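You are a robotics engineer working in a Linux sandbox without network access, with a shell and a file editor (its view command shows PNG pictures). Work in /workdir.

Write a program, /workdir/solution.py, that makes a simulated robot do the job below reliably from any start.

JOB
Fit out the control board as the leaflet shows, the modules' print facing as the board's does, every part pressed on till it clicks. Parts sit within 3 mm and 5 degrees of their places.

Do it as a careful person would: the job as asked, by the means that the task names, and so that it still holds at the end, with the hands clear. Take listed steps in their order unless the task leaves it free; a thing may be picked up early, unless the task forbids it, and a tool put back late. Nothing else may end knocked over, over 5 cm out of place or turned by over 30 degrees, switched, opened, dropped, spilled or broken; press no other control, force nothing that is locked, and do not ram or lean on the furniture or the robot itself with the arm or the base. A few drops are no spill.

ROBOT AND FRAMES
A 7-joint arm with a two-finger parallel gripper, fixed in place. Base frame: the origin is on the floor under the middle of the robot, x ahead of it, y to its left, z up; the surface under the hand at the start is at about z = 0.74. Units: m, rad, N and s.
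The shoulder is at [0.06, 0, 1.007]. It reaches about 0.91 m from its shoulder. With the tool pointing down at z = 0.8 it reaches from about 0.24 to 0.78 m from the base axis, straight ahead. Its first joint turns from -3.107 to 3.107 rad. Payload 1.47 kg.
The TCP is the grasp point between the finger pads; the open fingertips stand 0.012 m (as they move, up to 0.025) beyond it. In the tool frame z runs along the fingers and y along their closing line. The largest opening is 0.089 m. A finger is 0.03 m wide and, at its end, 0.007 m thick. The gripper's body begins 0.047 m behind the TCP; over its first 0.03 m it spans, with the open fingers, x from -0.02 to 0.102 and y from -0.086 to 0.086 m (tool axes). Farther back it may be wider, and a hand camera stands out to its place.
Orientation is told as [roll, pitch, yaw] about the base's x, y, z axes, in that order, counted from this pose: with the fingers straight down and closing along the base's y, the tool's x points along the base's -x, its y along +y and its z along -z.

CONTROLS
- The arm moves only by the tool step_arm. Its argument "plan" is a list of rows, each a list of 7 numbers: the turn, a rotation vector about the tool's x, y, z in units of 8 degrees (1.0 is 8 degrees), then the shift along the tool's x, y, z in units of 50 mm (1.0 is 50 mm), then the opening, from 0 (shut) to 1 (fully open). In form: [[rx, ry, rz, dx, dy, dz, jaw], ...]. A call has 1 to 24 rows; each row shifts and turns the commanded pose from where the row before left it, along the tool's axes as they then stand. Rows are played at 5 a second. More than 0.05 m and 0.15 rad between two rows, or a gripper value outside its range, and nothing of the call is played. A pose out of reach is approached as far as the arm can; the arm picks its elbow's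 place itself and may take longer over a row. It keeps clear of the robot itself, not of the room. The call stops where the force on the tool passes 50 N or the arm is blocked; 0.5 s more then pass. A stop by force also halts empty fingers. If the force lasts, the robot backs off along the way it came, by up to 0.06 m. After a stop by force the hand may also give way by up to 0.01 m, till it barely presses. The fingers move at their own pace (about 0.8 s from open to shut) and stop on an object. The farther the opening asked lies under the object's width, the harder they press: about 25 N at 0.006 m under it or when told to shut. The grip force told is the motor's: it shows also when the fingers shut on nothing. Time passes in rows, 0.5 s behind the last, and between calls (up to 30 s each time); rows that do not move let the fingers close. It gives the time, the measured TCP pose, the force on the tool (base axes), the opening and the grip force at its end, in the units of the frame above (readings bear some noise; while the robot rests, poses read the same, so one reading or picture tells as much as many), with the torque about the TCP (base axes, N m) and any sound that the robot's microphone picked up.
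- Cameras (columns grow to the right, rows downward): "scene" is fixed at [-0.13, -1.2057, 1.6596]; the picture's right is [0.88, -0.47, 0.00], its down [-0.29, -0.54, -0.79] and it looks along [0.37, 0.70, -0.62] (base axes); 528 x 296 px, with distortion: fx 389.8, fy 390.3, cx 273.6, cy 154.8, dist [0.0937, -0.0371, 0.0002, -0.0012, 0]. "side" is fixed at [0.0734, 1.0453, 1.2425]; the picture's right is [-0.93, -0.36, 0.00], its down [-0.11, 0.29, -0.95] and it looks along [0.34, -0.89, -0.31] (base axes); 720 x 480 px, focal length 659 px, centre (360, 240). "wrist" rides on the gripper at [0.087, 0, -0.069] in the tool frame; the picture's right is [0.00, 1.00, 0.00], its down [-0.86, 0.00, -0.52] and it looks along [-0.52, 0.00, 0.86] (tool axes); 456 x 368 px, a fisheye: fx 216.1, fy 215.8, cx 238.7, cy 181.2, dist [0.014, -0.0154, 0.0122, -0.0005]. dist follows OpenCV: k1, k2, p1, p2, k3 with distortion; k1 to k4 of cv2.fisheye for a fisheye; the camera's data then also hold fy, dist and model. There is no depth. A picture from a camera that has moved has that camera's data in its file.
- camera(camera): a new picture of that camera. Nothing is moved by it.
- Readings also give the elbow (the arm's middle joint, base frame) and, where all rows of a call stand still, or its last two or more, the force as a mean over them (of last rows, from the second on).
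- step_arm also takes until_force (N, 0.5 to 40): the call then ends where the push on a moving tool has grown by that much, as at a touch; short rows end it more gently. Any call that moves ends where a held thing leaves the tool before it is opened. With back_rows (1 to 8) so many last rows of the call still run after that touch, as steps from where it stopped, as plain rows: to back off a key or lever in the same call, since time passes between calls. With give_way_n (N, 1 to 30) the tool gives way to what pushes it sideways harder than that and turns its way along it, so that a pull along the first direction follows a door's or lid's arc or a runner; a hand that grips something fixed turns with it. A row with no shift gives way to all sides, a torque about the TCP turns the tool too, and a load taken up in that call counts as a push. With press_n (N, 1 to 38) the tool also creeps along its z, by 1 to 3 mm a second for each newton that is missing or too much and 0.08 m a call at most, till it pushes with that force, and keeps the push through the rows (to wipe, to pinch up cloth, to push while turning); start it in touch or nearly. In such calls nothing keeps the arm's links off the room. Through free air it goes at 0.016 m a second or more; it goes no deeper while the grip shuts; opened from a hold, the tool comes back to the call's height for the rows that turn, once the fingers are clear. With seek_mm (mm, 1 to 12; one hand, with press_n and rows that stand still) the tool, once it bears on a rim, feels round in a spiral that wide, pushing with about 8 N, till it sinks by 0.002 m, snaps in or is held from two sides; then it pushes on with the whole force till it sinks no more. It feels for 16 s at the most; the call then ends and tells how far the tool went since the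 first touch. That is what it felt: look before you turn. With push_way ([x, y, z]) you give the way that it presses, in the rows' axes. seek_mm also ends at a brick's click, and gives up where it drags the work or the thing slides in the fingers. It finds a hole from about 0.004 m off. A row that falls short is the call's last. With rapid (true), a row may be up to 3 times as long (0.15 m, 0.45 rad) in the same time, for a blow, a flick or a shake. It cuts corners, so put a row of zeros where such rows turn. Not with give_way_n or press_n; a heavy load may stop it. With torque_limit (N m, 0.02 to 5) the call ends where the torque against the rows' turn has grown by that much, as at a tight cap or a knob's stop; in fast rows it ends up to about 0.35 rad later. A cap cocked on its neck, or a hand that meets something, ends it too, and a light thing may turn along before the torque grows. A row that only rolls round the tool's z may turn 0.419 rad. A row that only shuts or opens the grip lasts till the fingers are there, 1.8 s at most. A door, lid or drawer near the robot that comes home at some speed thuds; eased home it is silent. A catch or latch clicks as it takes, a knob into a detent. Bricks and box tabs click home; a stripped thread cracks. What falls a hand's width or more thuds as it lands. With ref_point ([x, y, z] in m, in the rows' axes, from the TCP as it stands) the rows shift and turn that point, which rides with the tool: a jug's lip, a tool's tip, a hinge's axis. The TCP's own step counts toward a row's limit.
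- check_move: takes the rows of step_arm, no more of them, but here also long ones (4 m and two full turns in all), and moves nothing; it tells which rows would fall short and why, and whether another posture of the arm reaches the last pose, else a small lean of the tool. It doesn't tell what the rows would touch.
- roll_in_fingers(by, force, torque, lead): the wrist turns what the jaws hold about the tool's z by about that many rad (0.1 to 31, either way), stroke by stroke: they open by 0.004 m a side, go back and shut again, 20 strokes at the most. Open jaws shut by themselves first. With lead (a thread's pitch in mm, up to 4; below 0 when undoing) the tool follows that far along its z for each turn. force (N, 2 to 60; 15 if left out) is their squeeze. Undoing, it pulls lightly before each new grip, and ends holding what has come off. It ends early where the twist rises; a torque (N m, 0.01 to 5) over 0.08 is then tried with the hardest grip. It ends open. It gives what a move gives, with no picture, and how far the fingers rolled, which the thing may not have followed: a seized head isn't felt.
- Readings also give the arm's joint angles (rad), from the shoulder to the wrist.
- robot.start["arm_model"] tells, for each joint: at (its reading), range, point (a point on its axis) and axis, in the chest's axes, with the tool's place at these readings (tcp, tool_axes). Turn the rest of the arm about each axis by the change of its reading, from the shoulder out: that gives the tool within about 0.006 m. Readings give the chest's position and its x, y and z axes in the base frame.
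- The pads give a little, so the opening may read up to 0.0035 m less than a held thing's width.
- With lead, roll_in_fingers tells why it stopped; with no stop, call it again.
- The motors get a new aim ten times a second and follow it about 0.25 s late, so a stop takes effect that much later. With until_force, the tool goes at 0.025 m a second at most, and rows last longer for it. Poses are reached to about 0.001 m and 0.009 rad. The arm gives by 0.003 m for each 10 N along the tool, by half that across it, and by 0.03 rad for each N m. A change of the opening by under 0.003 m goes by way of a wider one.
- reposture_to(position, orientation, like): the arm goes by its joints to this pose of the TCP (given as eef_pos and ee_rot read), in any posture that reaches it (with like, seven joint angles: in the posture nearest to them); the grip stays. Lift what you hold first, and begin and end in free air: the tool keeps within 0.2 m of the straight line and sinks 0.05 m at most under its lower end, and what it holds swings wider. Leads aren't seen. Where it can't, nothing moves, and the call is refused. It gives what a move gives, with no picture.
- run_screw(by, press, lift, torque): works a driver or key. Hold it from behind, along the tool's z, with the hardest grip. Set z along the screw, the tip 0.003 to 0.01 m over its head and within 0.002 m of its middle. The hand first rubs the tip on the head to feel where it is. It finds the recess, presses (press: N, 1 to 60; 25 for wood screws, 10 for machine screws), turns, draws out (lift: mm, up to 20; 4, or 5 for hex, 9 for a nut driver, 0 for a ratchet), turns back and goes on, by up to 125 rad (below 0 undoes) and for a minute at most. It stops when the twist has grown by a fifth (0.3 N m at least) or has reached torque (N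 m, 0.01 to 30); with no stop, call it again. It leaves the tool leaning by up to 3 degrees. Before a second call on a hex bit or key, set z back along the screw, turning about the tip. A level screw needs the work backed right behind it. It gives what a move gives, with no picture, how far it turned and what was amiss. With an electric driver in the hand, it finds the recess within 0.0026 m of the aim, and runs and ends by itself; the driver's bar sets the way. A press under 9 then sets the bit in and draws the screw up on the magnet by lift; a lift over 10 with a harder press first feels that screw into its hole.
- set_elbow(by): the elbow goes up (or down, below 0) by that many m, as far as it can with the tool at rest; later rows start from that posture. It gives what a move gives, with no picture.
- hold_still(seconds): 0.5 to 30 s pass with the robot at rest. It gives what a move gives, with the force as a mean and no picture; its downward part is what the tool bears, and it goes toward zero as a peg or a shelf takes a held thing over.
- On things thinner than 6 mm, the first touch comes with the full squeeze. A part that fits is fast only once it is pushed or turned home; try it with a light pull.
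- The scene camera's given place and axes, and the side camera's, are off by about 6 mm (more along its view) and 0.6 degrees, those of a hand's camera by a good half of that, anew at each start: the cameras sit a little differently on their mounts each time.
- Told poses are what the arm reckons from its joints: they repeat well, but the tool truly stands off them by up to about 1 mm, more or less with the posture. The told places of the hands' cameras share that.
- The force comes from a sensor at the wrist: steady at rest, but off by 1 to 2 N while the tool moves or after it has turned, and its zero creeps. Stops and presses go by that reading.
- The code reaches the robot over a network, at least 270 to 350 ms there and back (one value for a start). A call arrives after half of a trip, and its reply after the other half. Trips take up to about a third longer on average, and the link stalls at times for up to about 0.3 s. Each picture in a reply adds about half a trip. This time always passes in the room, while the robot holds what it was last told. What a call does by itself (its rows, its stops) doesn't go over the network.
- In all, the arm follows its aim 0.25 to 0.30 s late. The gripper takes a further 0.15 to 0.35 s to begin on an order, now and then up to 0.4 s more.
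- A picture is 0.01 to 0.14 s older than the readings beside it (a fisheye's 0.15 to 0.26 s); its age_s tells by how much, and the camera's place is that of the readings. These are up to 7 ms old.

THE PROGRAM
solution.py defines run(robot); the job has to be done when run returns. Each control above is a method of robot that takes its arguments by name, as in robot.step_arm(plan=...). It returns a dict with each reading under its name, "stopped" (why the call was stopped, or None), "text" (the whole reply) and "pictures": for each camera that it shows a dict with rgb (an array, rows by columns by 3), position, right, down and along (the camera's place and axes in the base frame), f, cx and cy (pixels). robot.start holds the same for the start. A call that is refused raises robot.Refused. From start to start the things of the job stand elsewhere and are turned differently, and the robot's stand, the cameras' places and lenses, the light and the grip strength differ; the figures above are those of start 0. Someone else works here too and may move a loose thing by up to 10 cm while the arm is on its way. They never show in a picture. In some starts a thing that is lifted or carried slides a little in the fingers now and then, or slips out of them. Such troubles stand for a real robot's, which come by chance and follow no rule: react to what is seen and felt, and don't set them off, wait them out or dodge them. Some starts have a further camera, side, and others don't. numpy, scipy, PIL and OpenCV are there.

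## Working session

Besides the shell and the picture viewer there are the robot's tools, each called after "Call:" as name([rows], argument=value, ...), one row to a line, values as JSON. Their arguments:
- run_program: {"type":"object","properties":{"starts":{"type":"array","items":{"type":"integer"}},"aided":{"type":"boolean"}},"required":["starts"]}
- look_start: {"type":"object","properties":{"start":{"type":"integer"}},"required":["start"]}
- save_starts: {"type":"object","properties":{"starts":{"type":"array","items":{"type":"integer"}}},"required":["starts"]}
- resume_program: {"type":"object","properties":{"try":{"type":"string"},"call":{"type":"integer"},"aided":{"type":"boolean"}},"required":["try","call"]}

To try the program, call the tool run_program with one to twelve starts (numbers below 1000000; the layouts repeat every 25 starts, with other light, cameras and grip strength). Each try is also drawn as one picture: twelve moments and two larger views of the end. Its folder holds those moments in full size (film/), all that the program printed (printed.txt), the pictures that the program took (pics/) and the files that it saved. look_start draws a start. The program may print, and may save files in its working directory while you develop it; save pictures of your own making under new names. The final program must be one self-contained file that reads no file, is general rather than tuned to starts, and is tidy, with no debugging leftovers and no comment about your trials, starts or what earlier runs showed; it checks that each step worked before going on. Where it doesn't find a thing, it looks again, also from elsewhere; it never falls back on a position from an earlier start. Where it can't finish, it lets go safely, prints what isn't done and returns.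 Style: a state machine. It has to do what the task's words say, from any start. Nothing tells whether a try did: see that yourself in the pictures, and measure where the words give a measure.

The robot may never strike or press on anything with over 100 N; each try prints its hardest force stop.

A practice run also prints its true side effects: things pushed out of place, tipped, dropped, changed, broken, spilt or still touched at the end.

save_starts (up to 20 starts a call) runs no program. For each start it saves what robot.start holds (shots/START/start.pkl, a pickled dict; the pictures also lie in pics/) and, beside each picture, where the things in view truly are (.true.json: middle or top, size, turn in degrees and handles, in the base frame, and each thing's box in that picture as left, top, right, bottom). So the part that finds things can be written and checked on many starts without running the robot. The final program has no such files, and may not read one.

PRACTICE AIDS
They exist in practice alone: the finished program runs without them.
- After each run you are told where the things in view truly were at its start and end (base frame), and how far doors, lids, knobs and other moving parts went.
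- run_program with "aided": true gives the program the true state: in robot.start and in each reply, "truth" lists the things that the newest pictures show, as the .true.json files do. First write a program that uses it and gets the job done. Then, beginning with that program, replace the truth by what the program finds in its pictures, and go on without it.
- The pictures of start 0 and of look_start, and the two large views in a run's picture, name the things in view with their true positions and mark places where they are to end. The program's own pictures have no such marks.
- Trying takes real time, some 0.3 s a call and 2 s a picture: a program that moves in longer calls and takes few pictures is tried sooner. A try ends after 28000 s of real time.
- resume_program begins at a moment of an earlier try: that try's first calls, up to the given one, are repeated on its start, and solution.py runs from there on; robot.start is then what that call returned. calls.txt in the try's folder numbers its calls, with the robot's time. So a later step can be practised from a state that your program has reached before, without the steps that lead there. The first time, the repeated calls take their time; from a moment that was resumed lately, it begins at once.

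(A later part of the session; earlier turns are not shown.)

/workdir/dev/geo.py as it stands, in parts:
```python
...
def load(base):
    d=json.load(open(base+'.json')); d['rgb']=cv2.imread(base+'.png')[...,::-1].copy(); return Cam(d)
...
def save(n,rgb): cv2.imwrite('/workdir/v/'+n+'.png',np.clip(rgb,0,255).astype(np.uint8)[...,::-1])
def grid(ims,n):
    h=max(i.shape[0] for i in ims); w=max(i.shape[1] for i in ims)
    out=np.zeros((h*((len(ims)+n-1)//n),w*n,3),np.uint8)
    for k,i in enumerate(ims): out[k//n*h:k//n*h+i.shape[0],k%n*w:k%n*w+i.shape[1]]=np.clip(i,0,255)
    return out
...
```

```bash
cd /workdir && ls -la . src dev v runs | head -120 && cat src/a_geom.py && cat src/b_view.py
```

```text
.:
total 56
drwxr-xr-x  9 agent agent  4096 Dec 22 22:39 .
drwxr-xr-x 22 root  root   4096 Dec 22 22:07 ..
drwxr-xr-x  2 agent agent  4096 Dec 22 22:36 dev
drwxr-xr-x  2 agent agent  4096 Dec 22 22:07 pics
drwxr-xr-x 22 agent agent  4096 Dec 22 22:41 runs
drwxr-xr-x 27 agent agent  4096 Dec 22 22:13 shots
-rw-r--r--  1 agent agent 14411 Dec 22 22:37 solution.py
drwxr-xr-x  2 agent agent  4096 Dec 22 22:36 src
drwxr-xr-x  3 agent agent  4096 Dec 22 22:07 start0
drwxr-xr-x  2 agent agent  4096 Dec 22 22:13 v

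dev:
total 120300
drwxr-xr-x 2 agent agent     4096 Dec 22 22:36 .
drwxr-xr-x 9 agent agent     4096 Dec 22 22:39 ..
-rw-r--r-- 1 agent agent     2400 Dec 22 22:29 ba.py
-rw-r--r-- 1 agent agent 61560888 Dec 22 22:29 ba17.pkl
-rw-r--r-- 1 agent agent     2452 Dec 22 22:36 ba2.py
-rw-r--r-- 1 agent agent    11860 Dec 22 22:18 ex_close.py
-rw-r--r-- 1 agent agent     2391 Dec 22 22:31 exarm.py
-rw-r--r-- 1 agent agent     1635 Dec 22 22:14 exbase.py
-rw-r--r-- 1 agent agent     2851 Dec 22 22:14 geo.py
-rw-r--r-- 1 agent agent 61560888 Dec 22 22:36 junk.pkl
-rw-r--r-- 1 agent agent      359 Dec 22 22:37 t2.py
-rw-r--r-- 1 agent agent      533 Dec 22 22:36 t3.py
-rw-r--r-- 1 agent agent      761 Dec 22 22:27 t_close.py
-rw-r--r-- 1 agent agent      840 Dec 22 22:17 t_hand.py
-rw-r--r-- 1 agent agent     1127 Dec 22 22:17 t_ik.py

runs:
total 88
drwxr-xr-x 22 agent agent 4096 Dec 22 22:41 .
drwxr-xr-x  9 agent agent 4096 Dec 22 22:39 ..
drwxr-xr-x  3 agent agent 4096 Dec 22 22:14 003_start2
drwxr-xr-x  4 agent agent 4096 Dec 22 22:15 004_start0
drwxr-xr-x  4 agent agent 4096 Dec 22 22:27 005_start17
drwxr-xr-x  4 agent agent 4096 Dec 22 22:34 006_start17
drwxr-xr-x  4 agent agent 4096 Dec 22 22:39 007_start0
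drwxr-xr-x  4 agent agent 4096 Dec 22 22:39 007_start1
drwxr-xr-x  4 agent agent 4096 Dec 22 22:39 007_start2
drwxr-xr-x  4 agent agent 4096 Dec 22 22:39 007_start4
drwxr-xr-x  4 agent agent 4096 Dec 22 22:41 008_start11
drwxr-xr-x  4 agent agent 4096 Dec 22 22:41 008_start13
drwxr-xr-x  4 agent agent 4096 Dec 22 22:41 008_start15
drwxr-xr-x  4 agent agent 4096 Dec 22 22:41 008_start16
drwxr-xr-x  4 agent agent 4096 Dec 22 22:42 008_start18
drwxr-xr-x  4 agent agent 4096 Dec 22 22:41 008_start19
drwxr-xr-x  4 agent agent 4096 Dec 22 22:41 008_start23
drwxr-xr-x  4 agent agent 4096 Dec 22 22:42 008_start3
drwxr-xr-x  4 agent agent 4096 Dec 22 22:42 008_start5
drwxr-xr-x  4 agent agent 4096 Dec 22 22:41 008_start6
drwxr-xr-x  4 agent agent 4096 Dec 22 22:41 008_start8
drwxr-xr-x  4 agent agent 4096 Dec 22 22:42 008_start9

src:
total 20
drwxr-xr-x 2 agent agent 4096 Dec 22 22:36 .
drwxr-xr-x 9 agent agent 4096 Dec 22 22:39 ..
-rw-r--r-- 1 agent agent 7539 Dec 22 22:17 a_geom.py
-rw-r--r-- 1 agent agent 3469 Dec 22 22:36 b_view.py

v:
total 7792
drwxr-xr-x 2 agent agent    4096 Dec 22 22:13 .
drwxr-xr-x 9 agent agent    4096 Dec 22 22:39 ..
-rw-r--r-- 1 agent agent 2395678 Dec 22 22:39 a.png
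-rw-r--r-- 1 agent agent 3836366 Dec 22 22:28 b.png
-rw-r--r-- 1 agent agent 1733983 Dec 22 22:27 c.png
import itertools
import math

import cv2
import numpy as np
from scipy import ndimage
from scipy.optimize import linear_sum_assignment
from scipy.spatial.transform import Rotation

MM = 1e-3
DEG = math.pi / 180
EX, EY, EZ = np.eye(3)
BENCH_Z = 0.74


# --------------------------------------------------------------------------- geometry

def rot(vector):
    """Rotation matrix of a rotation vector."""
    return cv2.Rodrigues(np.asarray(vector, float))[0]


def rotvec(matrix):
    return Rotation.from_matrix(matrix[:3, :3]).as_rotvec()


def pose(position=(0, 0, 0), axes=None):
    out = np.eye(4)
    out[:3, 3] = position
    if axes is not None:
        out[:3, :3] = axes
    return out


def inv(frame):
    return pose(-frame[:3, :3].T @ frame[:3, 3], frame[:3, :3].T)


def apply(frame, points):
    return np.asarray(points) @ frame[:3, :3].T + frame[:3, 3]


def shifted(frame, offset):
    return pose(frame[:3, 3] + offset, frame[:3, :3])


def unit(vector):
    return vector / max(np.linalg.norm(vector), 1e-12)


def heading(angle):
    return np.array([math.cos(angle), math.sin(angle), 0.0])


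def azimuth(vector):
    return math.atan2(vector[1], vector[0])


def wrap(angle):
    return (angle + math.pi) % (2 * math.pi) - math.pi


def cross(a, b):
    return np.array([a[1] * b[2] - a[2] * b[1], a[2] * b[0] - a[0] * b[2], a[0] * b[1] - a[1] * b[0]])


def between(a, b, share):
    """Pose that lies a share of the straight way from a to b."""
    turn = rot(rotvec(a[:3, :3].T @ b[:3, :3]) * share)
    return pose(a[:3, 3] + share * (b[:3, 3] - a[:3, 3]), a[:3, :3] @ turn)


def apart(a, b):
    """Distance and angle between two poses."""
    return np.linalg.norm(a[:3, 3] - b[:3, 3]), np.linalg.norm(rotvec(a[:3, :3].T @ b[:3, :3]))


class Boxes:
    """A set of oriented boxes, for clearance checks."""

    def __init__(self, frames=(), halves=()):
        self.frames = np.array(frames, float).reshape(-1, 4, 4)
        self.halves = np.array(halves, float).reshape(-1, 3)

    def __add__(self, other):
        return Boxes(np.concatenate([self.frames, other.frames]), np.concatenate([self.halves, other.halves]))

    def at(self, *frames):
        return Boxes([frame @ self.frames for frame in frames], [self.halves] * len(frames))

    def gap(self, other, enough=0.05):
        """Least clearance to another set by separating axes; below zero where they overlap."""
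        offset = other.frames[None, :, :3, 3] - self.frames[:, None, :3, 3]
        local = np.abs(np.einsum("abi,bij->abj", offset, other.frames[:, :3, :3])) - other.halves
        rough = np.linalg.norm(np.maximum(local, 0), axis=2) - np.linalg.norm(self.halves, axis=1)[:, None]
        i, j = np.nonzero(rough < enough)
        if not len(i):
            return enough
        a = self.frames[i, :3, :3].transpose(0, 2, 1)
        b = other.frames[j, :3, :3].transpose(0, 2, 1)
        mixed = np.cross(a[:, :, None], b[:, None]).reshape(-1, 9, 3)
        length = np.linalg.norm(mixed, axis=2, keepdims=True)
        axes = np.concatenate([a, b, np.where(length > 1e-3, mixed / np.maximum(length, 1e-3), a[:, :1])], 1)
        spans = (np.abs(axes @ a.transpose(0, 2, 1)) @ self.halves[i, :, None]
                 + np.abs(axes @ b.transpose(0, 2, 1)) @ other.halves[j, :, None])
        return min(enough, float((np.abs(axes @ offset[i, j, :, None]) - spans).max(1).min()))


# --------------------------------------------------------------------------- arm and hand

SHOULDER = np.array([0.06, 0.0, 1.007])
UPPER_ARM = (0.293, 0.0525)
FOREARM = (0.3425, -0.0775)
WRIST = (0.247, 0.076)
JOINT_LOW = np.array([-3.05, -2.02, -3.05, -0.05, -3.05, -1.65, -3.05])
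JOINT_HIGH = np.array([3.05, 2.05, 3.05, 3.15, 3.05, 3.10, 3.05])
TOOL_DOWN = np.diag([-1.0, 1.0, -1.0])


def tool_axes(facing, lean=0.0):
    """Tool axes with the camera's side toward `facing` and the fingers leaning that way."""
    return rot(EZ * (facing + math.pi)) @ TOOL_DOWN @ rot(EY * lean)


def forward(q):
    """Tool pose, elbow point and wrist point at the joint angles q."""
    axes = rot(EZ * q[0]) @ rot(EY * q[1]) @ rot(EZ * q[2])
    elbow = SHOULDER + axes @ [UPPER_ARM[1], 0, UPPER_ARM[0]]
    axes = axes @ rot(EY * q[3])
    wrist = elbow + axes @ [FOREARM[1], 0, FOREARM[0]]
    axes = axes @ rot(EZ * q[4]) @ rot(EY * q[5])
    return pose(wrist + axes @ [-WRIST[1], 0, WRIST[0]], axes @ rot(EZ * (q[6] + math.pi))), elbow, wrist


def posture(tool, slack=0.004, margin=0.2):
    """Elbow-up joint angles that reach a tool pose, or None."""
    upper, fore = math.hypot(*UPPER_ARM), math.hypot(*FOREARM)
    along = tool[:3, 2]
    flange = tool[:3, 3] - WRIST[0] * along - SHOULDER
    best = None
    for bend in (1, -1):
        out = unit(cross(along, cross(EZ, flange)))
        for _ in range(25):
            wrist = flange - WRIST[1] * out
            span = np.linalg.norm(wrist)
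            reach = min(max(span, 0.1), upper + fore - slack)
            slope = math.atan2(math.hypot(wrist[0], wrist[1]), wrist[2])
            q2 = (slope - math.acos((upper ** 2 + reach ** 2 - fore ** 2) / (2 * upper * reach))
                  - math.atan2(UPPER_ARM[1], UPPER_ARM[0]))
            dip = (slope + math.acos((fore ** 2 + reach ** 2 - upper ** 2) / (2 * fore * reach))
                   - math.atan2(FOREARM[1], FOREARM[0]))
            q1 = azimuth(wrist)
            axis5 = math.sin(dip) * heading(q1) + math.cos(dip) * EZ
            axis6 = bend * unit(cross(axis5, along))
            change = cross(along, axis6) - out
            out = unit(out + 0.7 * change)
            if change @ change < 1e-6:
                break
        else:
            continue
        axis4 = heading(q1 + math.pi / 2)
        q = np.array([q1, q2, 0.0, dip - q2, math.atan2(cross(axis4, axis6) @ axis5, axis4 @ axis6),
                      bend * math.acos(min(1.0, axis5 @ along)),
                      math.atan2(cross(out, tool[:3, 0]) @ along, out @ tool[:3, 0])])
        fits = np.all(q > JOINT_LOW + margin) and np.all(q < JOINT_HIGH - margin) and abs(q[4]) < 2.0
        if fits and 0.13 < span <= upper + fore - slack and (best is None or abs(q[4]) < abs(best[4]) - 0.5):
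            best = q
        if best is not None and abs(best[4]) < 1.5:
            break
    return best


def fingertip(opening):
    """How far the fingertips stand beyond the TCP at an opening."""
    return math.sqrt(0.055 ** 2 - (opening / 2 - 0.009) ** 2) - 0.030


def hand_boxes(opening):
    """The hand with its camera and the wrist, in the tool frame."""
    tip, half = fingertip(opening), opening / 2
    spans = [((-0.027, -0.052, -0.078), (0.027, 0.052, -0.046)),
             ((-0.040, -0.055, -0.160), (0.040, 0.055, -0.078)),
             ((-0.058, -0.020, -0.135), (-0.030, 0.020, -0.085)),
             ((-0.048, -0.048, -0.290), (0.048, 0.048, -0.160)),
             ((0.070, -0.020, -0.100), (0.116, 0.020, -0.058)),
             ((0.030, -0.012, -0.135), (0.095, 0.012, -0.085))]
    for side in (1, -1):
        spans += [((-0.016, side * half, tip - 0.014), (0.016, side * (half + 0.007), tip)),
                  ((-0.016, side * half, tip - 0.036), (0.016, side * (half + 0.013), tip - 0.014)),
                  ((-0.016, side * half, tip - 0.050), (0.016, side * (half + 0.025), tip - 0.036)),
                  ((-0.016, side * half, tip - 0.090), (0.016, side * (half + 0.038), tip - 0.050))]
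    spans = np.array(spans)
    return Boxes([pose(middle) for middle in spans.mean(1)], np.abs(spans[:, 1] - spans[:, 0]) / 2)


# --------------------------------------------------------------------------- pictures

CAMERA_MOUNT = pose([0.0871, 0.0, -0.0685], rot(-EY * 31.15 * DEG) @ rot(EZ * 90 * DEG))
CORNERS = np.array(list(itertools.product((-1, 1), repeat=3)), float)


class View:
    """One picture with its camera."""

    def __init__(self, picture, correction=np.eye(4)):
        axes = np.array([picture["right"], picture["down"], picture["along"]], float).T
        self.told = pose(picture["position"], Rotation.from_matrix(axes).as_matrix())
        self.frame = self.told @ correction
        self.focal = np.array([picture["f"], picture.get("fy", picture["f"])])
        self.centre = np.array([picture["cx"], picture["cy"]])
        self.dist = [float(k) for k in picture.get("dist", np.zeros(5))]
        self.fisheye = picture.get("model") == "fisheye"
        self.rgb = np.asarray(picture["rgb"], np.float32)

    @property
    def eye(self):
        return self.frame[:3, 3]

    @property
    def tool(self):
        return self.told @ inv(CAMERA_MOUNT)

    def project(self, points):
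        local = (np.asarray(points) - self.eye) @ self.frame[:3, :3]
        k = self.dist
        side = np.maximum(np.hypot(local[..., 0], local[..., 1]), 1e-9)
        if self.fisheye:
            angle = np.minimum(np.arctan2(side, local[..., 2]), 1.6)
            s = angle * angle
            radius = angle * (1 + s * (k[0] + s * (k[1] + s * (k[2] + s * k[3]))))
        else:
            slope = np.minimum(side / np.maximum(local[..., 2], 1e-9), 1.5)
            s = slope * slope
            radius = slope * (1 + s * (k[0] + s * (k[1] + s * k[4])))
        return local[..., :2] * (radius / side)[..., None] * self.focal + self.centre


def sample(image, pixels, outside=0.0, smooth=cv2.INTER_LINEAR):
    """Values of an image at an array of pixel positions."""
    flat = np.asarray(pixels, np.float32).reshape(-1, 2)
    padded = np.zeros((len(flat) // 256 + 1, 256, 2), np.float32)
    padded.reshape(-1, 2)[:len(flat)] = flat
    out = cv2.remap(image, padded, None, smooth, borderMode=cv2.BORDER_CONSTANT, borderValue=(outside,) * 4)
    return out.reshape((-1,) + image.shape[2:])[:len(flat)].reshape(np.shape(pixels)[:-1] + image.shape[2:])


def lattice(xs, ys, z=0.0):
    """Points on a level grid, indexed by x and y."""
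    return np.stack(np.broadcast_arrays(np.asarray(xs)[:, None], np.asarray(ys)[None], z), -1)


def sight_board(view, cell=0.005):
    """Rough pose of the board in one picture, and how well it matches (1 at best)."""
    xs, ys = np.arange(-0.3, 1.1, cell), np.arange(-1.0, 1.0, cell)
    plan = sample(view.rgb[..., 0], view.project(lattice(xs, ys, BENCH_Z + 0.014)))
    plan = np.log(plan + 30)
    span = np.arange(-40, 41) * cell
    best = (0.0, None)
    for yaw in np.arange(-90, 90, 3) * DEG:
        x, y, _ = np.abs(lattice(span, span) @ rot(EZ * yaw)).transpose(2, 0, 1)
        pattern = ((x < 0.16) & (y < 0.115)) - 1.3 * ((x < 0.143) & (np.abs(y - 0.056) < 0.0175))
        match = cv2.matchTemplate(plan, pattern.astype(np.float32), cv2.TM_CCOEFF_NORMED)
        i, j = np.unravel_index(match.argmax(), match.shape)
        if match[i, j] > best[0]:
            best = (float(match[i, j]), pose([xs[i + 40], ys[j + 40], BENCH_Z], rot(EZ * yaw)))
    match, board = best
    if board is not None and board[:3, 1] @ (board[:3, 3] - SHOULDER) < 0:
        board = board @ pose(axes=rot(EZ * math.pi))
    return match, board
```

```bash
cd /workdir && cat dev/geo.py dev/exarm.py && cat dev/ba.py && tail -80 solution.py
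```

```text
import numpy as np, cv2, json, pickle
from scipy.spatial.transform import Rotation as Rot
class Cam:
    def __init__(s,d):
        s.p=np.array(d['position'],float); s.R=np.array([d['right'],d['down'],d['along']],float).T
        s.f=d['f']; s.fy=d.get('fy',d['f']); s.cx=d['cx']; s.cy=d['cy']
        s.dist=np.array(d.get('dist',[0,0,0,0,0]),float); s.model=d.get('model','radial'); s.rgb=d.get('rgb')
        s.K=np.array([[s.f,0,s.cx],[0,s.fy,s.cy],[0,0,1]])
    def proj(s,P):
        P=np.asarray(P,float); Q=(P-s.p)@s.R
        if s.model=='fisheye':
            r=np.hypot(Q[...,0],Q[...,1]); th=np.arctan2(r,Q[...,2]); k=s.dist; t2=th*th
            g=th*(1+t2*(k[0]+t2*(k[1]+t2*(k[2]+t2*k[3]))))/np.maximum(r,1e-12)
            x,y=Q[...,0]*g,Q[...,1]*g
        else:
            a,b=Q[...,0]/Q[...,2],Q[...,1]/Q[...,2]; k=s.dist; r2=a*a+b*b
            g=1+r2*(k[0]+r2*(k[1]+r2*k[4]))
            x=a*g+2*k[2]*a*b+k[3]*(r2+2*a*a); y=b*g+k[2]*(r2+2*b*b)+2*k[3]*a*b
        return np.stack([s.f*x+s.cx,s.fy*y+s.cy],-1)
    def ray(s,uv):
        uv=np.asarray(uv,float); sh=uv.shape[:-1]; uv=uv.reshape(-1,2)
        if s.model=='fisheye':
            x=(uv[:,0]-s.cx)/s.f; y=(uv[:,1]-s.cy)/s.fy; td=np.hypot(x,y); th=td.copy(); k=s.dist
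            for _ in range(8):
                t2=th*th; th=td/(1+t2*(k[0]+t2*(k[1]+t2*(k[2]+t2*k[3]))))
            g=np.sin(th)/np.maximum(td,1e-12); d=np.stack([x*g,y*g,np.cos(th)],-1)
        else:
            n=cv2.undistortPoints(uv[:,None],s.K,s.dist)[:,0]; d=np.c_[n,np.ones(len(n))]; d/=np.linalg.norm(d,axis=1)[:,None]
        return (d@s.R.T).reshape(sh+(3,))
    def hit(s,uv,z):
        d=s.ray(uv); return s.p+d*((z-s.p[2])/d[...,2])[...,None]
def load(base):
    d=json.load(open(base+'.json')); d['rgb']=cv2.imread(base+'.png')[...,::-1].copy(); return Cam(d)
def tri(cs,uvs):
    A=np.zeros((3,3)); b=np.zeros(3)
    for c,uv in zip(cs,uvs):
        d=c.ray(uv); M=np.eye(3)-np.outer(d,d); A+=M; b+=M@c.p
    return np.linalg.solve(A,b)
def rect(c,o,ex,ey,w,h,res):
    u=(np.arange(int(w/res))+.5)*res; v=(np.arange(int(h/res))+.5)*res
    P=np.asarray(o)+u[None,:,None]*np.asarray(ex)+v[:,None,None]*np.asarray(ey)
    m=c.proj(P).astype(np.float32)
    return cv2.remap(c.rgb,m[...,0],m[...,1],cv2.INTER_CUBIC)
def save(n,rgb): cv2.imwrite('/workdir/v/'+n+'.png',np.clip(rgb,0,255).astype(np.uint8)[...,::-1])
def grid(ims,n):
    h=max(i.shape[0] for i in ims); w=max(i.shape[1] for i in ims)
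    out=np.zeros((h*((len(ims)+n-1)//n),w*n,3),np.uint8)
    for k,i in enumerate(ims): out[k//n*h:k//n*h+i.shape[0],k%n*w:k%n*w+i.shape[1]]=np.clip(i,0,255)
    return out
def truth(s):
    T={}
    for c in ('scene','side','wrist'):
        for t in json.load(open(f'/workdir/shots/{s}/pics/000_{c}.true.json'))['things']: T[(t['name'],tuple(t['centre']))]=t
    return list(T.values())
import time, pickle
CAM=pose([0.0871,0,-0.0685],rot(-EY*31.15*DEG)@rot(EZ*90*DEG))
class A:
    def __init__(s,robot):
        s.r=robot; s.take(robot.start); s.jaw=min(1,robot.start['width']/0.0888); s.log=[]
    def take(s,o):
        s.o=o; s.T=pose(o['eef_pos'],Rotation.from_euler('xyz',o['ee_rot']).as_matrix()@TOOL_DOWN); s.q=np.array(o['joint angles']); return o
    def rows(s,ways,step=0.045):
        T=s.T; rows=[]
        for G in ways:
            d,w=apart(T,G); n=max(1,int(np.ceil(max(d/step,w/0.135)))); T0=T
            for i in range(n):
                N=between(T0,G,(i+1)/n); D=inv(T)@N; T=N
                rows.append([*(rotvec(D)/(8*DEG)),*(D[:3,3]/0.05),s.jaw])
        return [[float(x) for x in r] for r in rows]
    def show(s,n,G,t):
        o=s.o; print(n,np.round(G[:3,3],4),'err',np.round((s.T-G)[:3,3]*1000,1),np.round(rotvec(inv(G)@s.T)/DEG,1),'F',o['force'],'w',o['width'],o['stopped'],round(time.time()-t,2),o['clock'],np.round(s.q,2),{k:v for k,v in o.items() if k not in s.r.start and k not in('truth',)})
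    def go(s,*ways,step=0.045,still=0,show=True,**k):
        rows=s.rows(ways,step)+[[0,0,0,0,0,0,s.jaw]]*still
        for i in range(0,len(rows),24):
            t=time.time(); o=s.take(s.r.step_arm(plan=rows[i:i+24],**k))
            if o['stopped']: break
        if show: s.show('go',ways[-1] if ways else s.T,t)
        return o
    def rep(s,G):
        q=posture(G); t=time.time()
        try: s.take(s.r.reposture_to(position=G[:3,3].tolist(),orientation=Rotation.from_matrix(G[:3,:3]@TOOL_DOWN).as_euler('xyz').tolist(),like=q.tolist()))
        except s.r.Refused as e: print('REFUSED',e,np.round(q,2)); return False
        s.show('rep',G,t); print('    dq',np.round(s.q-q,2)); return True
    def pic(s,tag,cam='wrist'):
        o=s.r.camera(camera=cam); s.log.append(dict(tag=tag,pic=o['pictures'][cam],T=s.T,q=s.q,width=s.o['width'],truth=o.get('truth'))); return o
    def dump(s): pickle.dump(s.log,open('log.pkl','wb'))
    def fix(s,tag=''):
        p=s.pic(tag)['pictures']['wrist']; R=Rotation.from_matrix(np.array([p['right'],p['down'],p['along']]).T).as_matrix()
        T=pose(p['position'],R)@inv(CAM); print('   fix',tag,np.round(T[:3,3]*1000,1),'vs eef',np.round((T-s.T)[:3,3]*1000,1),np.round(rotvec(T[:3,:3]@TOOL_DOWN)/DEG,2)); s.T=T
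    def grip(s,w,n=1):
        s.jaw=max(0,min(1,w/.0888)); return s.go(still=n)
exec(open('/workdir/src/a_geom.py').read())
from geo import *
from scipy.optimize import least_squares
np.set_printoptions(suppress=True,precision=2,linewidth=160)
L=pickle.load(open('../runs/005_start17/log.pkl','rb'))
B=[e for e in L if str(e['tag'][0]).startswith('board')]
k=.4/.9816e3
px=[(240,55),(305,55),(400,55),(465,55),(530,55),(600,55),(690,55),(212,89),(335,90),(478,91),(522,91),(644,92),(740,92),(178,540),(242,541),(306,542),(374,542),(458,543),(555,543),(660,544),(735,544)]
P=np.array([[.58-v*k,.04-u*k] for u,v in px]); z=.749
def cam(e,x,d=np.zeros(6)):
    c=Cam(e['pic']); C=pose(c.p,c.R)@pose(x[:3]*MM,rot(x[3:6]*DEG))@pose(d[:3]*MM,rot(d[3:6]*DEG)); c.p,c.R=C[:3,3],C[:3,:3]; return c
def free(uv):
    u,v=uv
    return 20<v<300 and np.hypot(u-238,v-181)<215 and not (v>200 and (u<185 or u>300))
x=np.zeros(6); D=np.zeros((len(B),6))
for it in range(4):
    obs=[]
    for j,p in enumerate(P):
        cs=[cam(e,x,D[i]) for i,e in enumerate(B)]
        ok=[i for i,c in enumerate(cs) if free(c.proj([*p,z])) and unit(c.p-[*p,z])[2]>.55]
        pa={i:cv2.GaussianBlur(rect(cs[i],[p[0]+.012,p[1]+.018,z],-EY,-EX,.036,.024,.0002).astype(np.float32)[...,0],(0,0),2) for i in ok}
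        ref=pa[ok[0]][25:-25,25:-25]
        for i in ok:
            m=cv2.matchTemplate(pa[i],ref,cv2.TM_CCOEFF_NORMED); m=cv2.resize(m,None,fx=5,fy=5,interpolation=cv2.INTER_LANCZOS4); _,s,_,(a,b)=cv2.minMaxLoc(m)
            a=(a-2)/5-25;b=(b-2)/5-25
            if s>.8: obs.append((i,j,*cs[i].proj([p[0]-b*.0002,p[1]-a*.0002,z])))
    obs=np.array(obs)
    def f(v):
        x=v[:6]; z=v[6]*MM; D=v[7:7+6*len(B)].reshape(-1,6); P=v[7+6*len(B):].reshape(-1,2)*MM; r=[]
        for i,e in enumerate(B):
            o=obs[obs[:,0]==i]; r.append(((cam(e,x,D[i]).proj(np.c_[P[o[:,1].astype(int)],np.full(len(o),z)])-o[:,2:])/.15).ravel())
        return np.concatenate(r+[(D/[.4,.4,.4,.08,.08,.08]).ravel()])
    s=least_squares(f,np.r_[x,z/MM,D.ravel(),P.ravel()/MM],loss='soft_l1'); v=s.x
    x=v[:6]; z=v[6]*MM; D=v[7:7+6*len(B)].reshape(-1,6); P=v[7+6*len(B):].reshape(-1,2)*MM
    print(len(obs),x,z/MM,np.std(s.fun[:2*len(obs)])*.15,np.sqrt(np.diag(np.linalg.inv(s.jac.T@s.jac)))[:7])
print(D)
ims=[];ws=[]
for i,e in enumerate(B[:6]):
    c=cam(e,x,D[i]); ims.append(rect(c,[.58,.04,z],-EY,-EX,.38,.27,.0002))
im=np.median(ims,0); save('a',im); pickle.dump((x,z,D,im),open('ba17.pkl','wb'))


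def lattice(xs, ys, z=0.0):
    """Points on a level grid, indexed by x and y."""
    return np.stack(np.broadcast_arrays(np.asarray(xs)[:, None], np.asarray(ys)[None], z), -1)


def sight_board(view, cell=0.005):
    """Rough pose of the board in one picture, and how well it matches (1 at best)."""
    xs, ys = np.arange(-0.3, 1.1, cell), np.arange(-1.0, 1.0, cell)
    plan = sample(view.rgb[..., 0], view.project(lattice(xs, ys, BENCH_Z + 0.014)))
    plan = np.log(plan + 30)
    span = np.arange(-40, 41) * cell
    best = (0.0, None)
    for yaw in np.arange(-90, 90, 3) * DEG:
        x, y, _ = np.abs(lattice(span, span) @ rot(EZ * yaw)).transpose(2, 0, 1)
        pattern = ((x < 0.16) & (y < 0.115)) - 1.3 * ((x < 0.143) & (np.abs(y - 0.056) < 0.0175))
        match = cv2.matchTemplate(plan, pattern.astype(np.float32), cv2.TM_CCOEFF_NORMED)
        i, j = np.unravel_index(match.argmax(), match.shape)
        if match[i, j] > best[0]:
            best = (float(match[i, j]), pose([xs[i + 40], ys[j + 40], BENCH_Z], rot(EZ * yaw)))
    match, board = best
    if board is not None and board[:3, 1] @ (board[:3, 3] - SHOULDER) < 0:
        board = board @ pose(axes=rot(EZ * math.pi))
    return match, board
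import time, pickle
CAM=pose([0.0871,0,-0.0685],rot(-EY*31.15*DEG)@rot(EZ*90*DEG))
class A:
    def __init__(s,robot):
        s.r=robot; s.take(robot.start); s.jaw=min(1,robot.start['width']/0.0888); s.log=[]
    def take(s,o):
        s.o=o; s.T=pose(o['eef_pos'],Rotation.from_euler('xyz',o['ee_rot']).as_matrix()@TOOL_DOWN); s.q=np.array(o['joint angles']); return o
    def rows(s,ways,step=0.045):
        T=s.T; rows=[]
        for G in ways:
            d,w=apart(T,G); n=max(1,int(np.ceil(max(d/step,w/0.135)))); T0=T
            for i in range(n):
                N=between(T0,G,(i+1)/n); D=inv(T)@N; T=N
                rows.append([*(rotvec(D)/(8*DEG)),*(D[:3,3]/0.05),s.jaw])
        return [[float(x) for x in r] for r in rows]
    def show(s,n,G,t):
        o=s.o; print(n,np.round(G[:3,3],4),'err',np.round((s.T-G)[:3,3]*1000,1),np.round(rotvec(inv(G)@s.T)/DEG,1),'F',o['force'],'w',o['width'],o['stopped'],round(time.time()-t,2),o['clock'],np.round(s.q,2),{k:v for k,v in o.items() if k not in s.r.start and k not in('truth',)})
    def go(s,*ways,step=0.045,still=0,show=True,**k):
        rows=s.rows(ways,step)+[[0,0,0,0,0,0,s.jaw]]*still
        for i in range(0,len(rows),24):
            t=time.time(); o=s.take(s.r.step_arm(plan=rows[i:i+24],**k))
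            if o['stopped']: break
        if show: s.show('go',ways[-1] if ways else s.T,t)
        return o
    def rep(s,G):
        q=posture(G); t=time.time()
        try: s.take(s.r.reposture_to(position=G[:3,3].tolist(),orientation=Rotation.from_matrix(G[:3,:3]@TOOL_DOWN).as_euler('xyz').tolist(),like=q.tolist()))
        except s.r.Refused as e: print('REFUSED',e,np.round(q,2)); return False
        s.show('rep',G,t); print('    dq',np.round(s.q-q,2)); return True
    def pic(s,tag,cam='wrist'):
        o=s.r.camera(camera=cam); s.log.append(dict(tag=tag,pic=o['pictures'][cam],T=s.T,q=s.q,width=s.o['width'],truth=o.get('truth'))); return o
    def dump(s): pickle.dump(s.log,open('log.pkl','wb'))
    def fix(s,tag=''):
        p=s.pic(tag)['pictures']['wrist']; R=Rotation.from_matrix(np.array([p['right'],p['down'],p['along']]).T).as_matrix()
        T=pose(p['position'],R)@inv(CAM); print('   fix',tag,np.round(T[:3,3]*1000,1),'vs eef',np.round((T-s.T)[:3,3]*1000,1),np.round(rotvec(T[:3,:3]@TOOL_DOWN)/DEG,2)); s.T=T
    def grip(s,w,n=1):
        s.jaw=max(0,min(1,w/.0888)); return s.go(still=n)
def run(robot):
    np.set_printoptions(suppress=True,linewidth=200)
    a=A(robot); a.show=lambda *k:None
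    m,B=max([sight_board(View(p)) for p in robot.start['pictures'].values()],key=lambda r:r[0])
    up=azimuth(B[:3,1])
    V=[(-.50,-.08,.30,None,15),(-.45,.17,.30,None,22),(-.2,.16,.30,None,25),(-.27,-.08,.30,None,15),(-.07,0,.23,90,20),(0,-.02,.24,0,15),(.07,0,.23,-90,20),(.1,.16,.30,None,25),(.4,.17,.30,None,22),(.48,-.08,.30,None,15),(.25,-.10,.30,None,15)]
    import io,contextlib
    try:
        for x,y,z,f,l in V:
            eye=apply(B,[x,y,z]); az=azimuth(eye-SHOULDER); R=tool_axes(az if f is None else up+f*DEG,l*DEG)
            for back in np.arange(0,.4,.01):
                G=pose(eye-R@CAM[:3,3]-heading(az)*back,R)
                if posture(G,.01) is not None: break
            else: print('none',x,y); continue
            with contextlib.redirect_stdout(io.StringIO()): ok=a.rep(G)
            if not ok: print('refused',x,y)
            a.pic('survey')
    finally: a.dump()
```

```bash
cd /workdir && rm -f dev/junk.pkl && cat dev/t_close.py && python3 - <<'E'
import pickle,numpy as np,sys
sys.path.insert(0,'dev')
from geo import *
L=pickle.load(open('runs/008_start13/log.pkl','rb'))
print(len(L)); print(L[0]['truth'][:3]); print({k:v for k,v in L[0]['pic'].items() if k!='rgb'})
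save('a',grid([e['pic']['rgb'] for e in L],4))
E
cat shots/13/pics/000_scene.true.json | head -c 2500
```

```text
exec(open('/workdir/src/a_geom.py').read())
from geo import *
L=pickle.load(open('../runs/005_start17/log.pkl','rb'))
th=truth(17)+[dict(name='fuse',centre=[0.305,0,.746],size=[.035,.035,.012],yaw=0)]
def crop(c,t,n=380):
    ce=np.array(t['centre']); d=unit(ce-c.p); 
    ex=unit(np.cross(d,EZ)) if d[2]>-.97 else heading(t['yaw']*DEG); ey=np.cross(d,ex)
    w=np.linalg.norm(t['size'])*1.2
    im=rect(c,ce-ex*w/2-ey*w/2,ex,ey,w,w,w/n)
    return 255*(im/255)**.7
for name,idx in (('a',range(0,5)),('b',range(5,11)),('c',(11,12,14,15,16))):
    ims=[]
    for i in idx:
        for k in range(5):
            e=[e for e in L if e['tag']==(i,k)]
            ims.append(crop(Cam(e[0]['pic']),th[i],340) if e else np.zeros((10,10,3)))
    save(name,grid(ims,5))
11
[{'name': 'circuit breaker', 'centre': [0.37, 0.262, 0.775], 'size': [0.036, 0.05, 0.07], 'yaw': -9.0, 'tilt': 0, 'foot_top_z': [0.74, 0.809]}, {'name': 'power supply', 'centre': [0.848, -0.012, 0.776], 'size': [0.046, 0.05, 0.072], 'yaw': 17.0, 'tilt': 0, 'foot_top_z': [0.74, 0.811]}, {'name': 'logic controller', 'centre': [0.539, -0.046, 0.771], 'size': [0.07, 0.05, 0.062], 'yaw': -59.0, 'tilt': 0, 'foot_top_z': [0.74, 0.801]}]
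{'position': array([0.1555, 0.436 , 1.0389]), 'right': array([ 9.772e-01, -2.121e-01,  4.000e-04]), 'down': array([-0.2039, -0.9386,  0.2784]), 'along': array([-0.0587, -0.2722, -0.9605]), 'f': 216.1, 'cx': 238.7, 'cy': 181.2, 'fy': 215.8, 'dist': array([ 0.014 , -0.0154,  0.0122, -0.0005]), 'model': 'fisheye', 'age_s': 0.176}
{"time_s": 0.0, "things": [{"name": "circuit breaker", "centre": [0.37, 0.262, 0.775], "size": [0.036, 0.05, 0.07], "yaw": -9.0, "tilt": 0, "foot_top_z": [0.74, 0.809], "box": [221, 79, 240, 104]}, {"name": "power supply", "centre": [0.848, -0.012, 0.776], "size": [0.046, 0.05, 0.072], "yaw": 17.0, "tilt": 0, "foot_top_z": [0.74, 0.811], "box": [333, 211, 357, 240]}, {"name": "logic controller", "centre": [0.539, -0.046, 0.771], "size": [0.07, 0.05, 0.062], "yaw": -59.0, "tilt": 0, "foot_top_z": [0.74, 0.801], "box": [222, 175, 244, 208]}, {"name": "input module", "centre": [0.664, -0.115, 0.769], "size": [0.03, 0.05, 0.057], "yaw": 152.0, "tilt": 0, "foot_top_z": [0.74, 0.797], "box": [251, 220, 274, 246]}, {"name": "output module", "centre": [0.796, 0.069, 0.769], "size": [0.03, 0.05, 0.057], "yaw": -178.0, "tilt": 0, "foot_top_z": [0.74, 0.797], "box": [326, 179, 345, 205]}, {"name": "terminal block", "centre": [0.253, 0.468, 0.762], "size": [0.018, 0.05, 0.044], "yaw": -18.0, "tilt": 0, "foot_top_z": [0.74, 0.783], "box": [222, 33, 236, 49]}, {"name": "terminal block", "centre": [0.664, -0.025, 0.762], "size": [0.018, 0.05, 0.044], "yaw": -33.0, "tilt": 0, "foot_top_z": [0.74, 0.783], "box": [268, 196, 287, 213]}, {"name": "terminal block", "centre": [0.234, 0.384, 0.762], "size": [0.018, 0.05, 0.044], "yaw": -120.0, "tilt": 0, "foot_top_z": [0.74, 0.783]}, {"name": "fuse base", "centre": [0.344, 0.389, 0.756], "size": [0.02, 0.05, 0.032], "yaw":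 -149.0, "tilt": 0, "foot_top_z": [0.74, 0.771], "box": [238, 56, 245, 73]}, {"name": "relay base", "centre": [0.263, 0.286, 0.754], "size": [0.032, 0.05, 0.027], "yaw": -84.0, "tilt": 0, "foot_top_z": [0.74, 0.767], "box": [197, 71, 216, 86]}, {"name": "relay base", "centre": [0.544, 0.533, 0.754], "size": [0.032, 0.05, 0.027], "yaw": -162.0, "tilt": 0, "foot_top_z": [0.74, 0.767], "box": [306, 46, 316, 63]}, {"name": "button board", "centre": [0.782, -0.124, 0.76], "size": [0.066, 0.05, 0.04], "yaw": -47.0, "tilt": 0, "foot_top_z": [0.74, 0.78], "box": [290, 240, 318, 274]}, {"name": "terminal plug", "centre": [0.601, 0.299, 0.747], "size": [0.014, 0.035, 0.025], "yaw": 41.0, "tilt": 90, "foot_top_z": [0.74, 0.754], "box": [295, 105, 306, 116]}, {"name": "terminal plug", "centre": [0.436, 0.331, 0.752], "size": [0.014, 0.035, 0.025], "yaw": -102.0, "tilt": 0, "foot_top_z": [0.74, 0.765], "box": [253, 80, 264, 91]}, {"name": "memory module", "centre": [0.21, 0.312, 0.755], "size": [0.01, 0.02, 0.031], "yaw": 1
```

View /workdir/v/a.png

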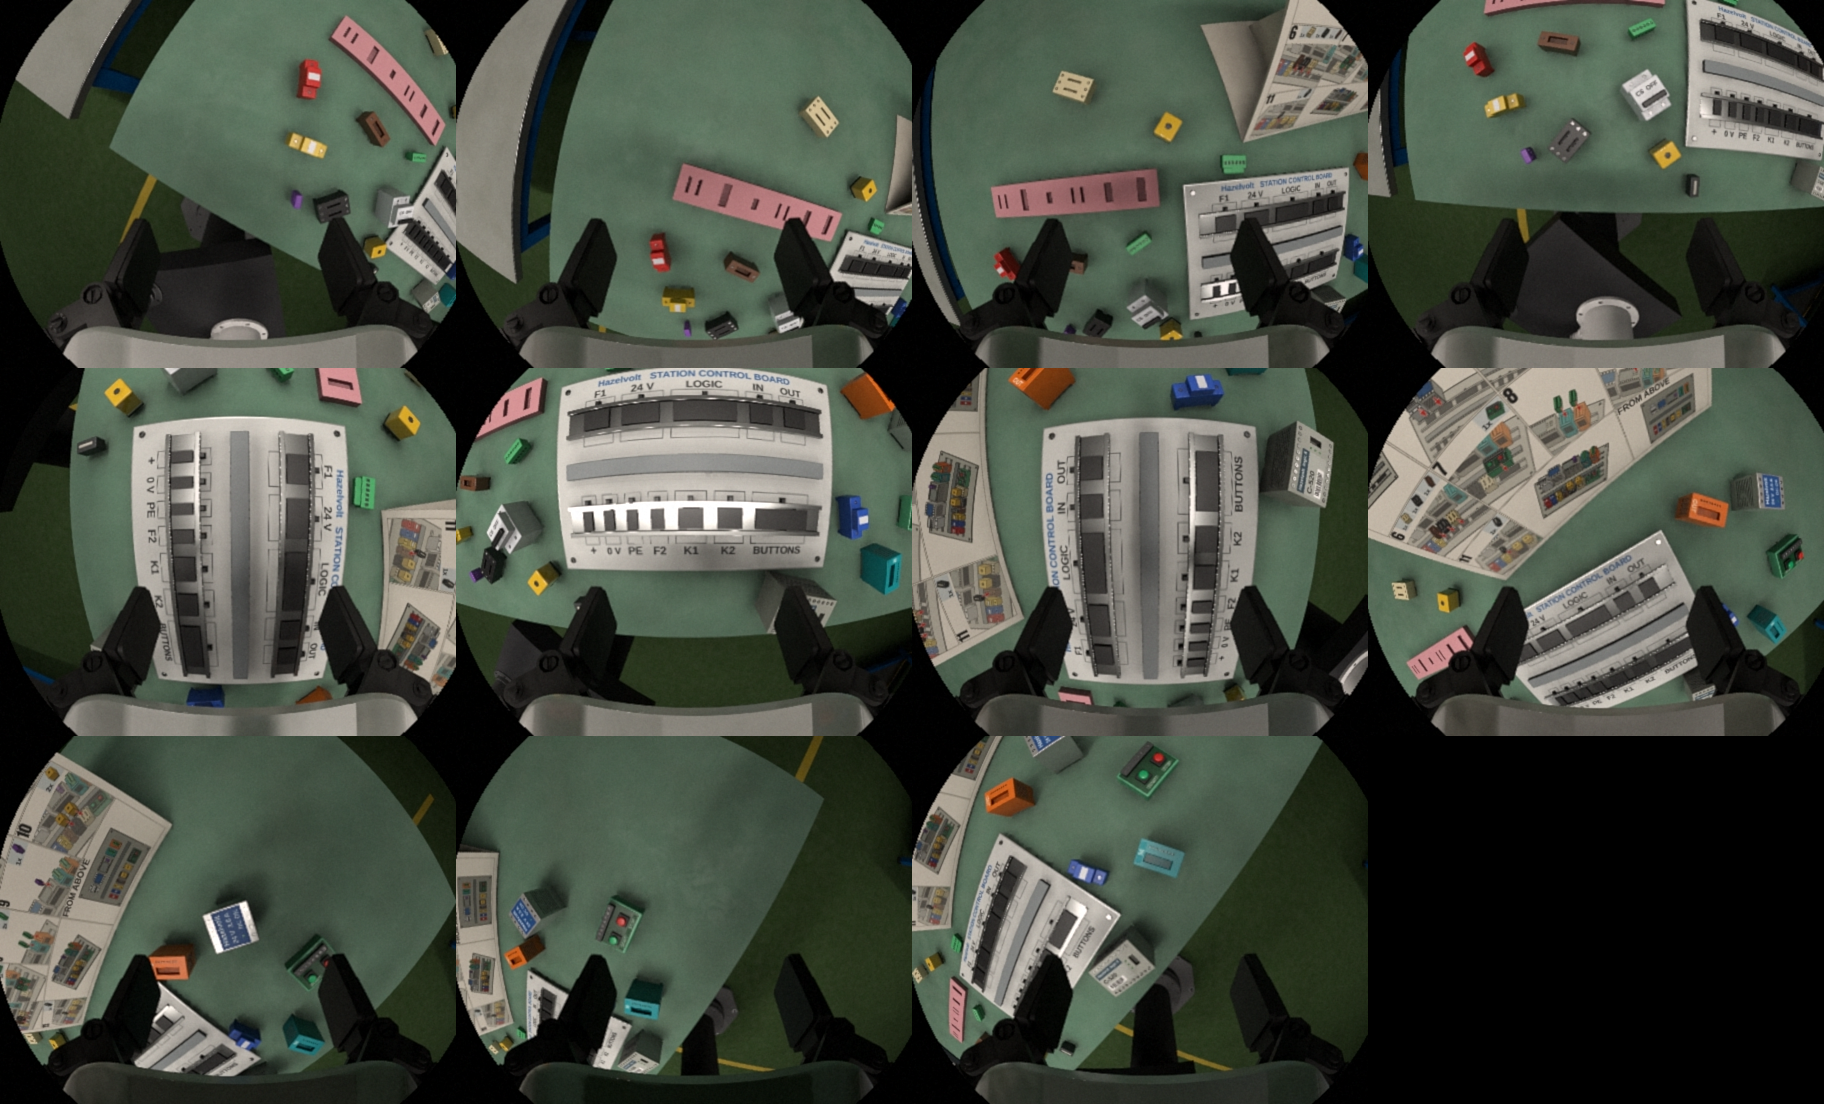

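```bash
cd /workdir/dev && python3 t_close.py && ls -la ../v
```

```text
total 7576
drwxr-xr-x 2 agent agent    4096 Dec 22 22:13 .
drwxr-xr-x 9 agent agent    4096 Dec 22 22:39 ..
-rw-r--r-- 1 agent agent 3044567 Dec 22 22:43 a.png
-rw-r--r-- 1 agent agent 2964865 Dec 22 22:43 b.png
-rw-r--r-- 1 agent agent 1733983 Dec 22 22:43 c.png
```

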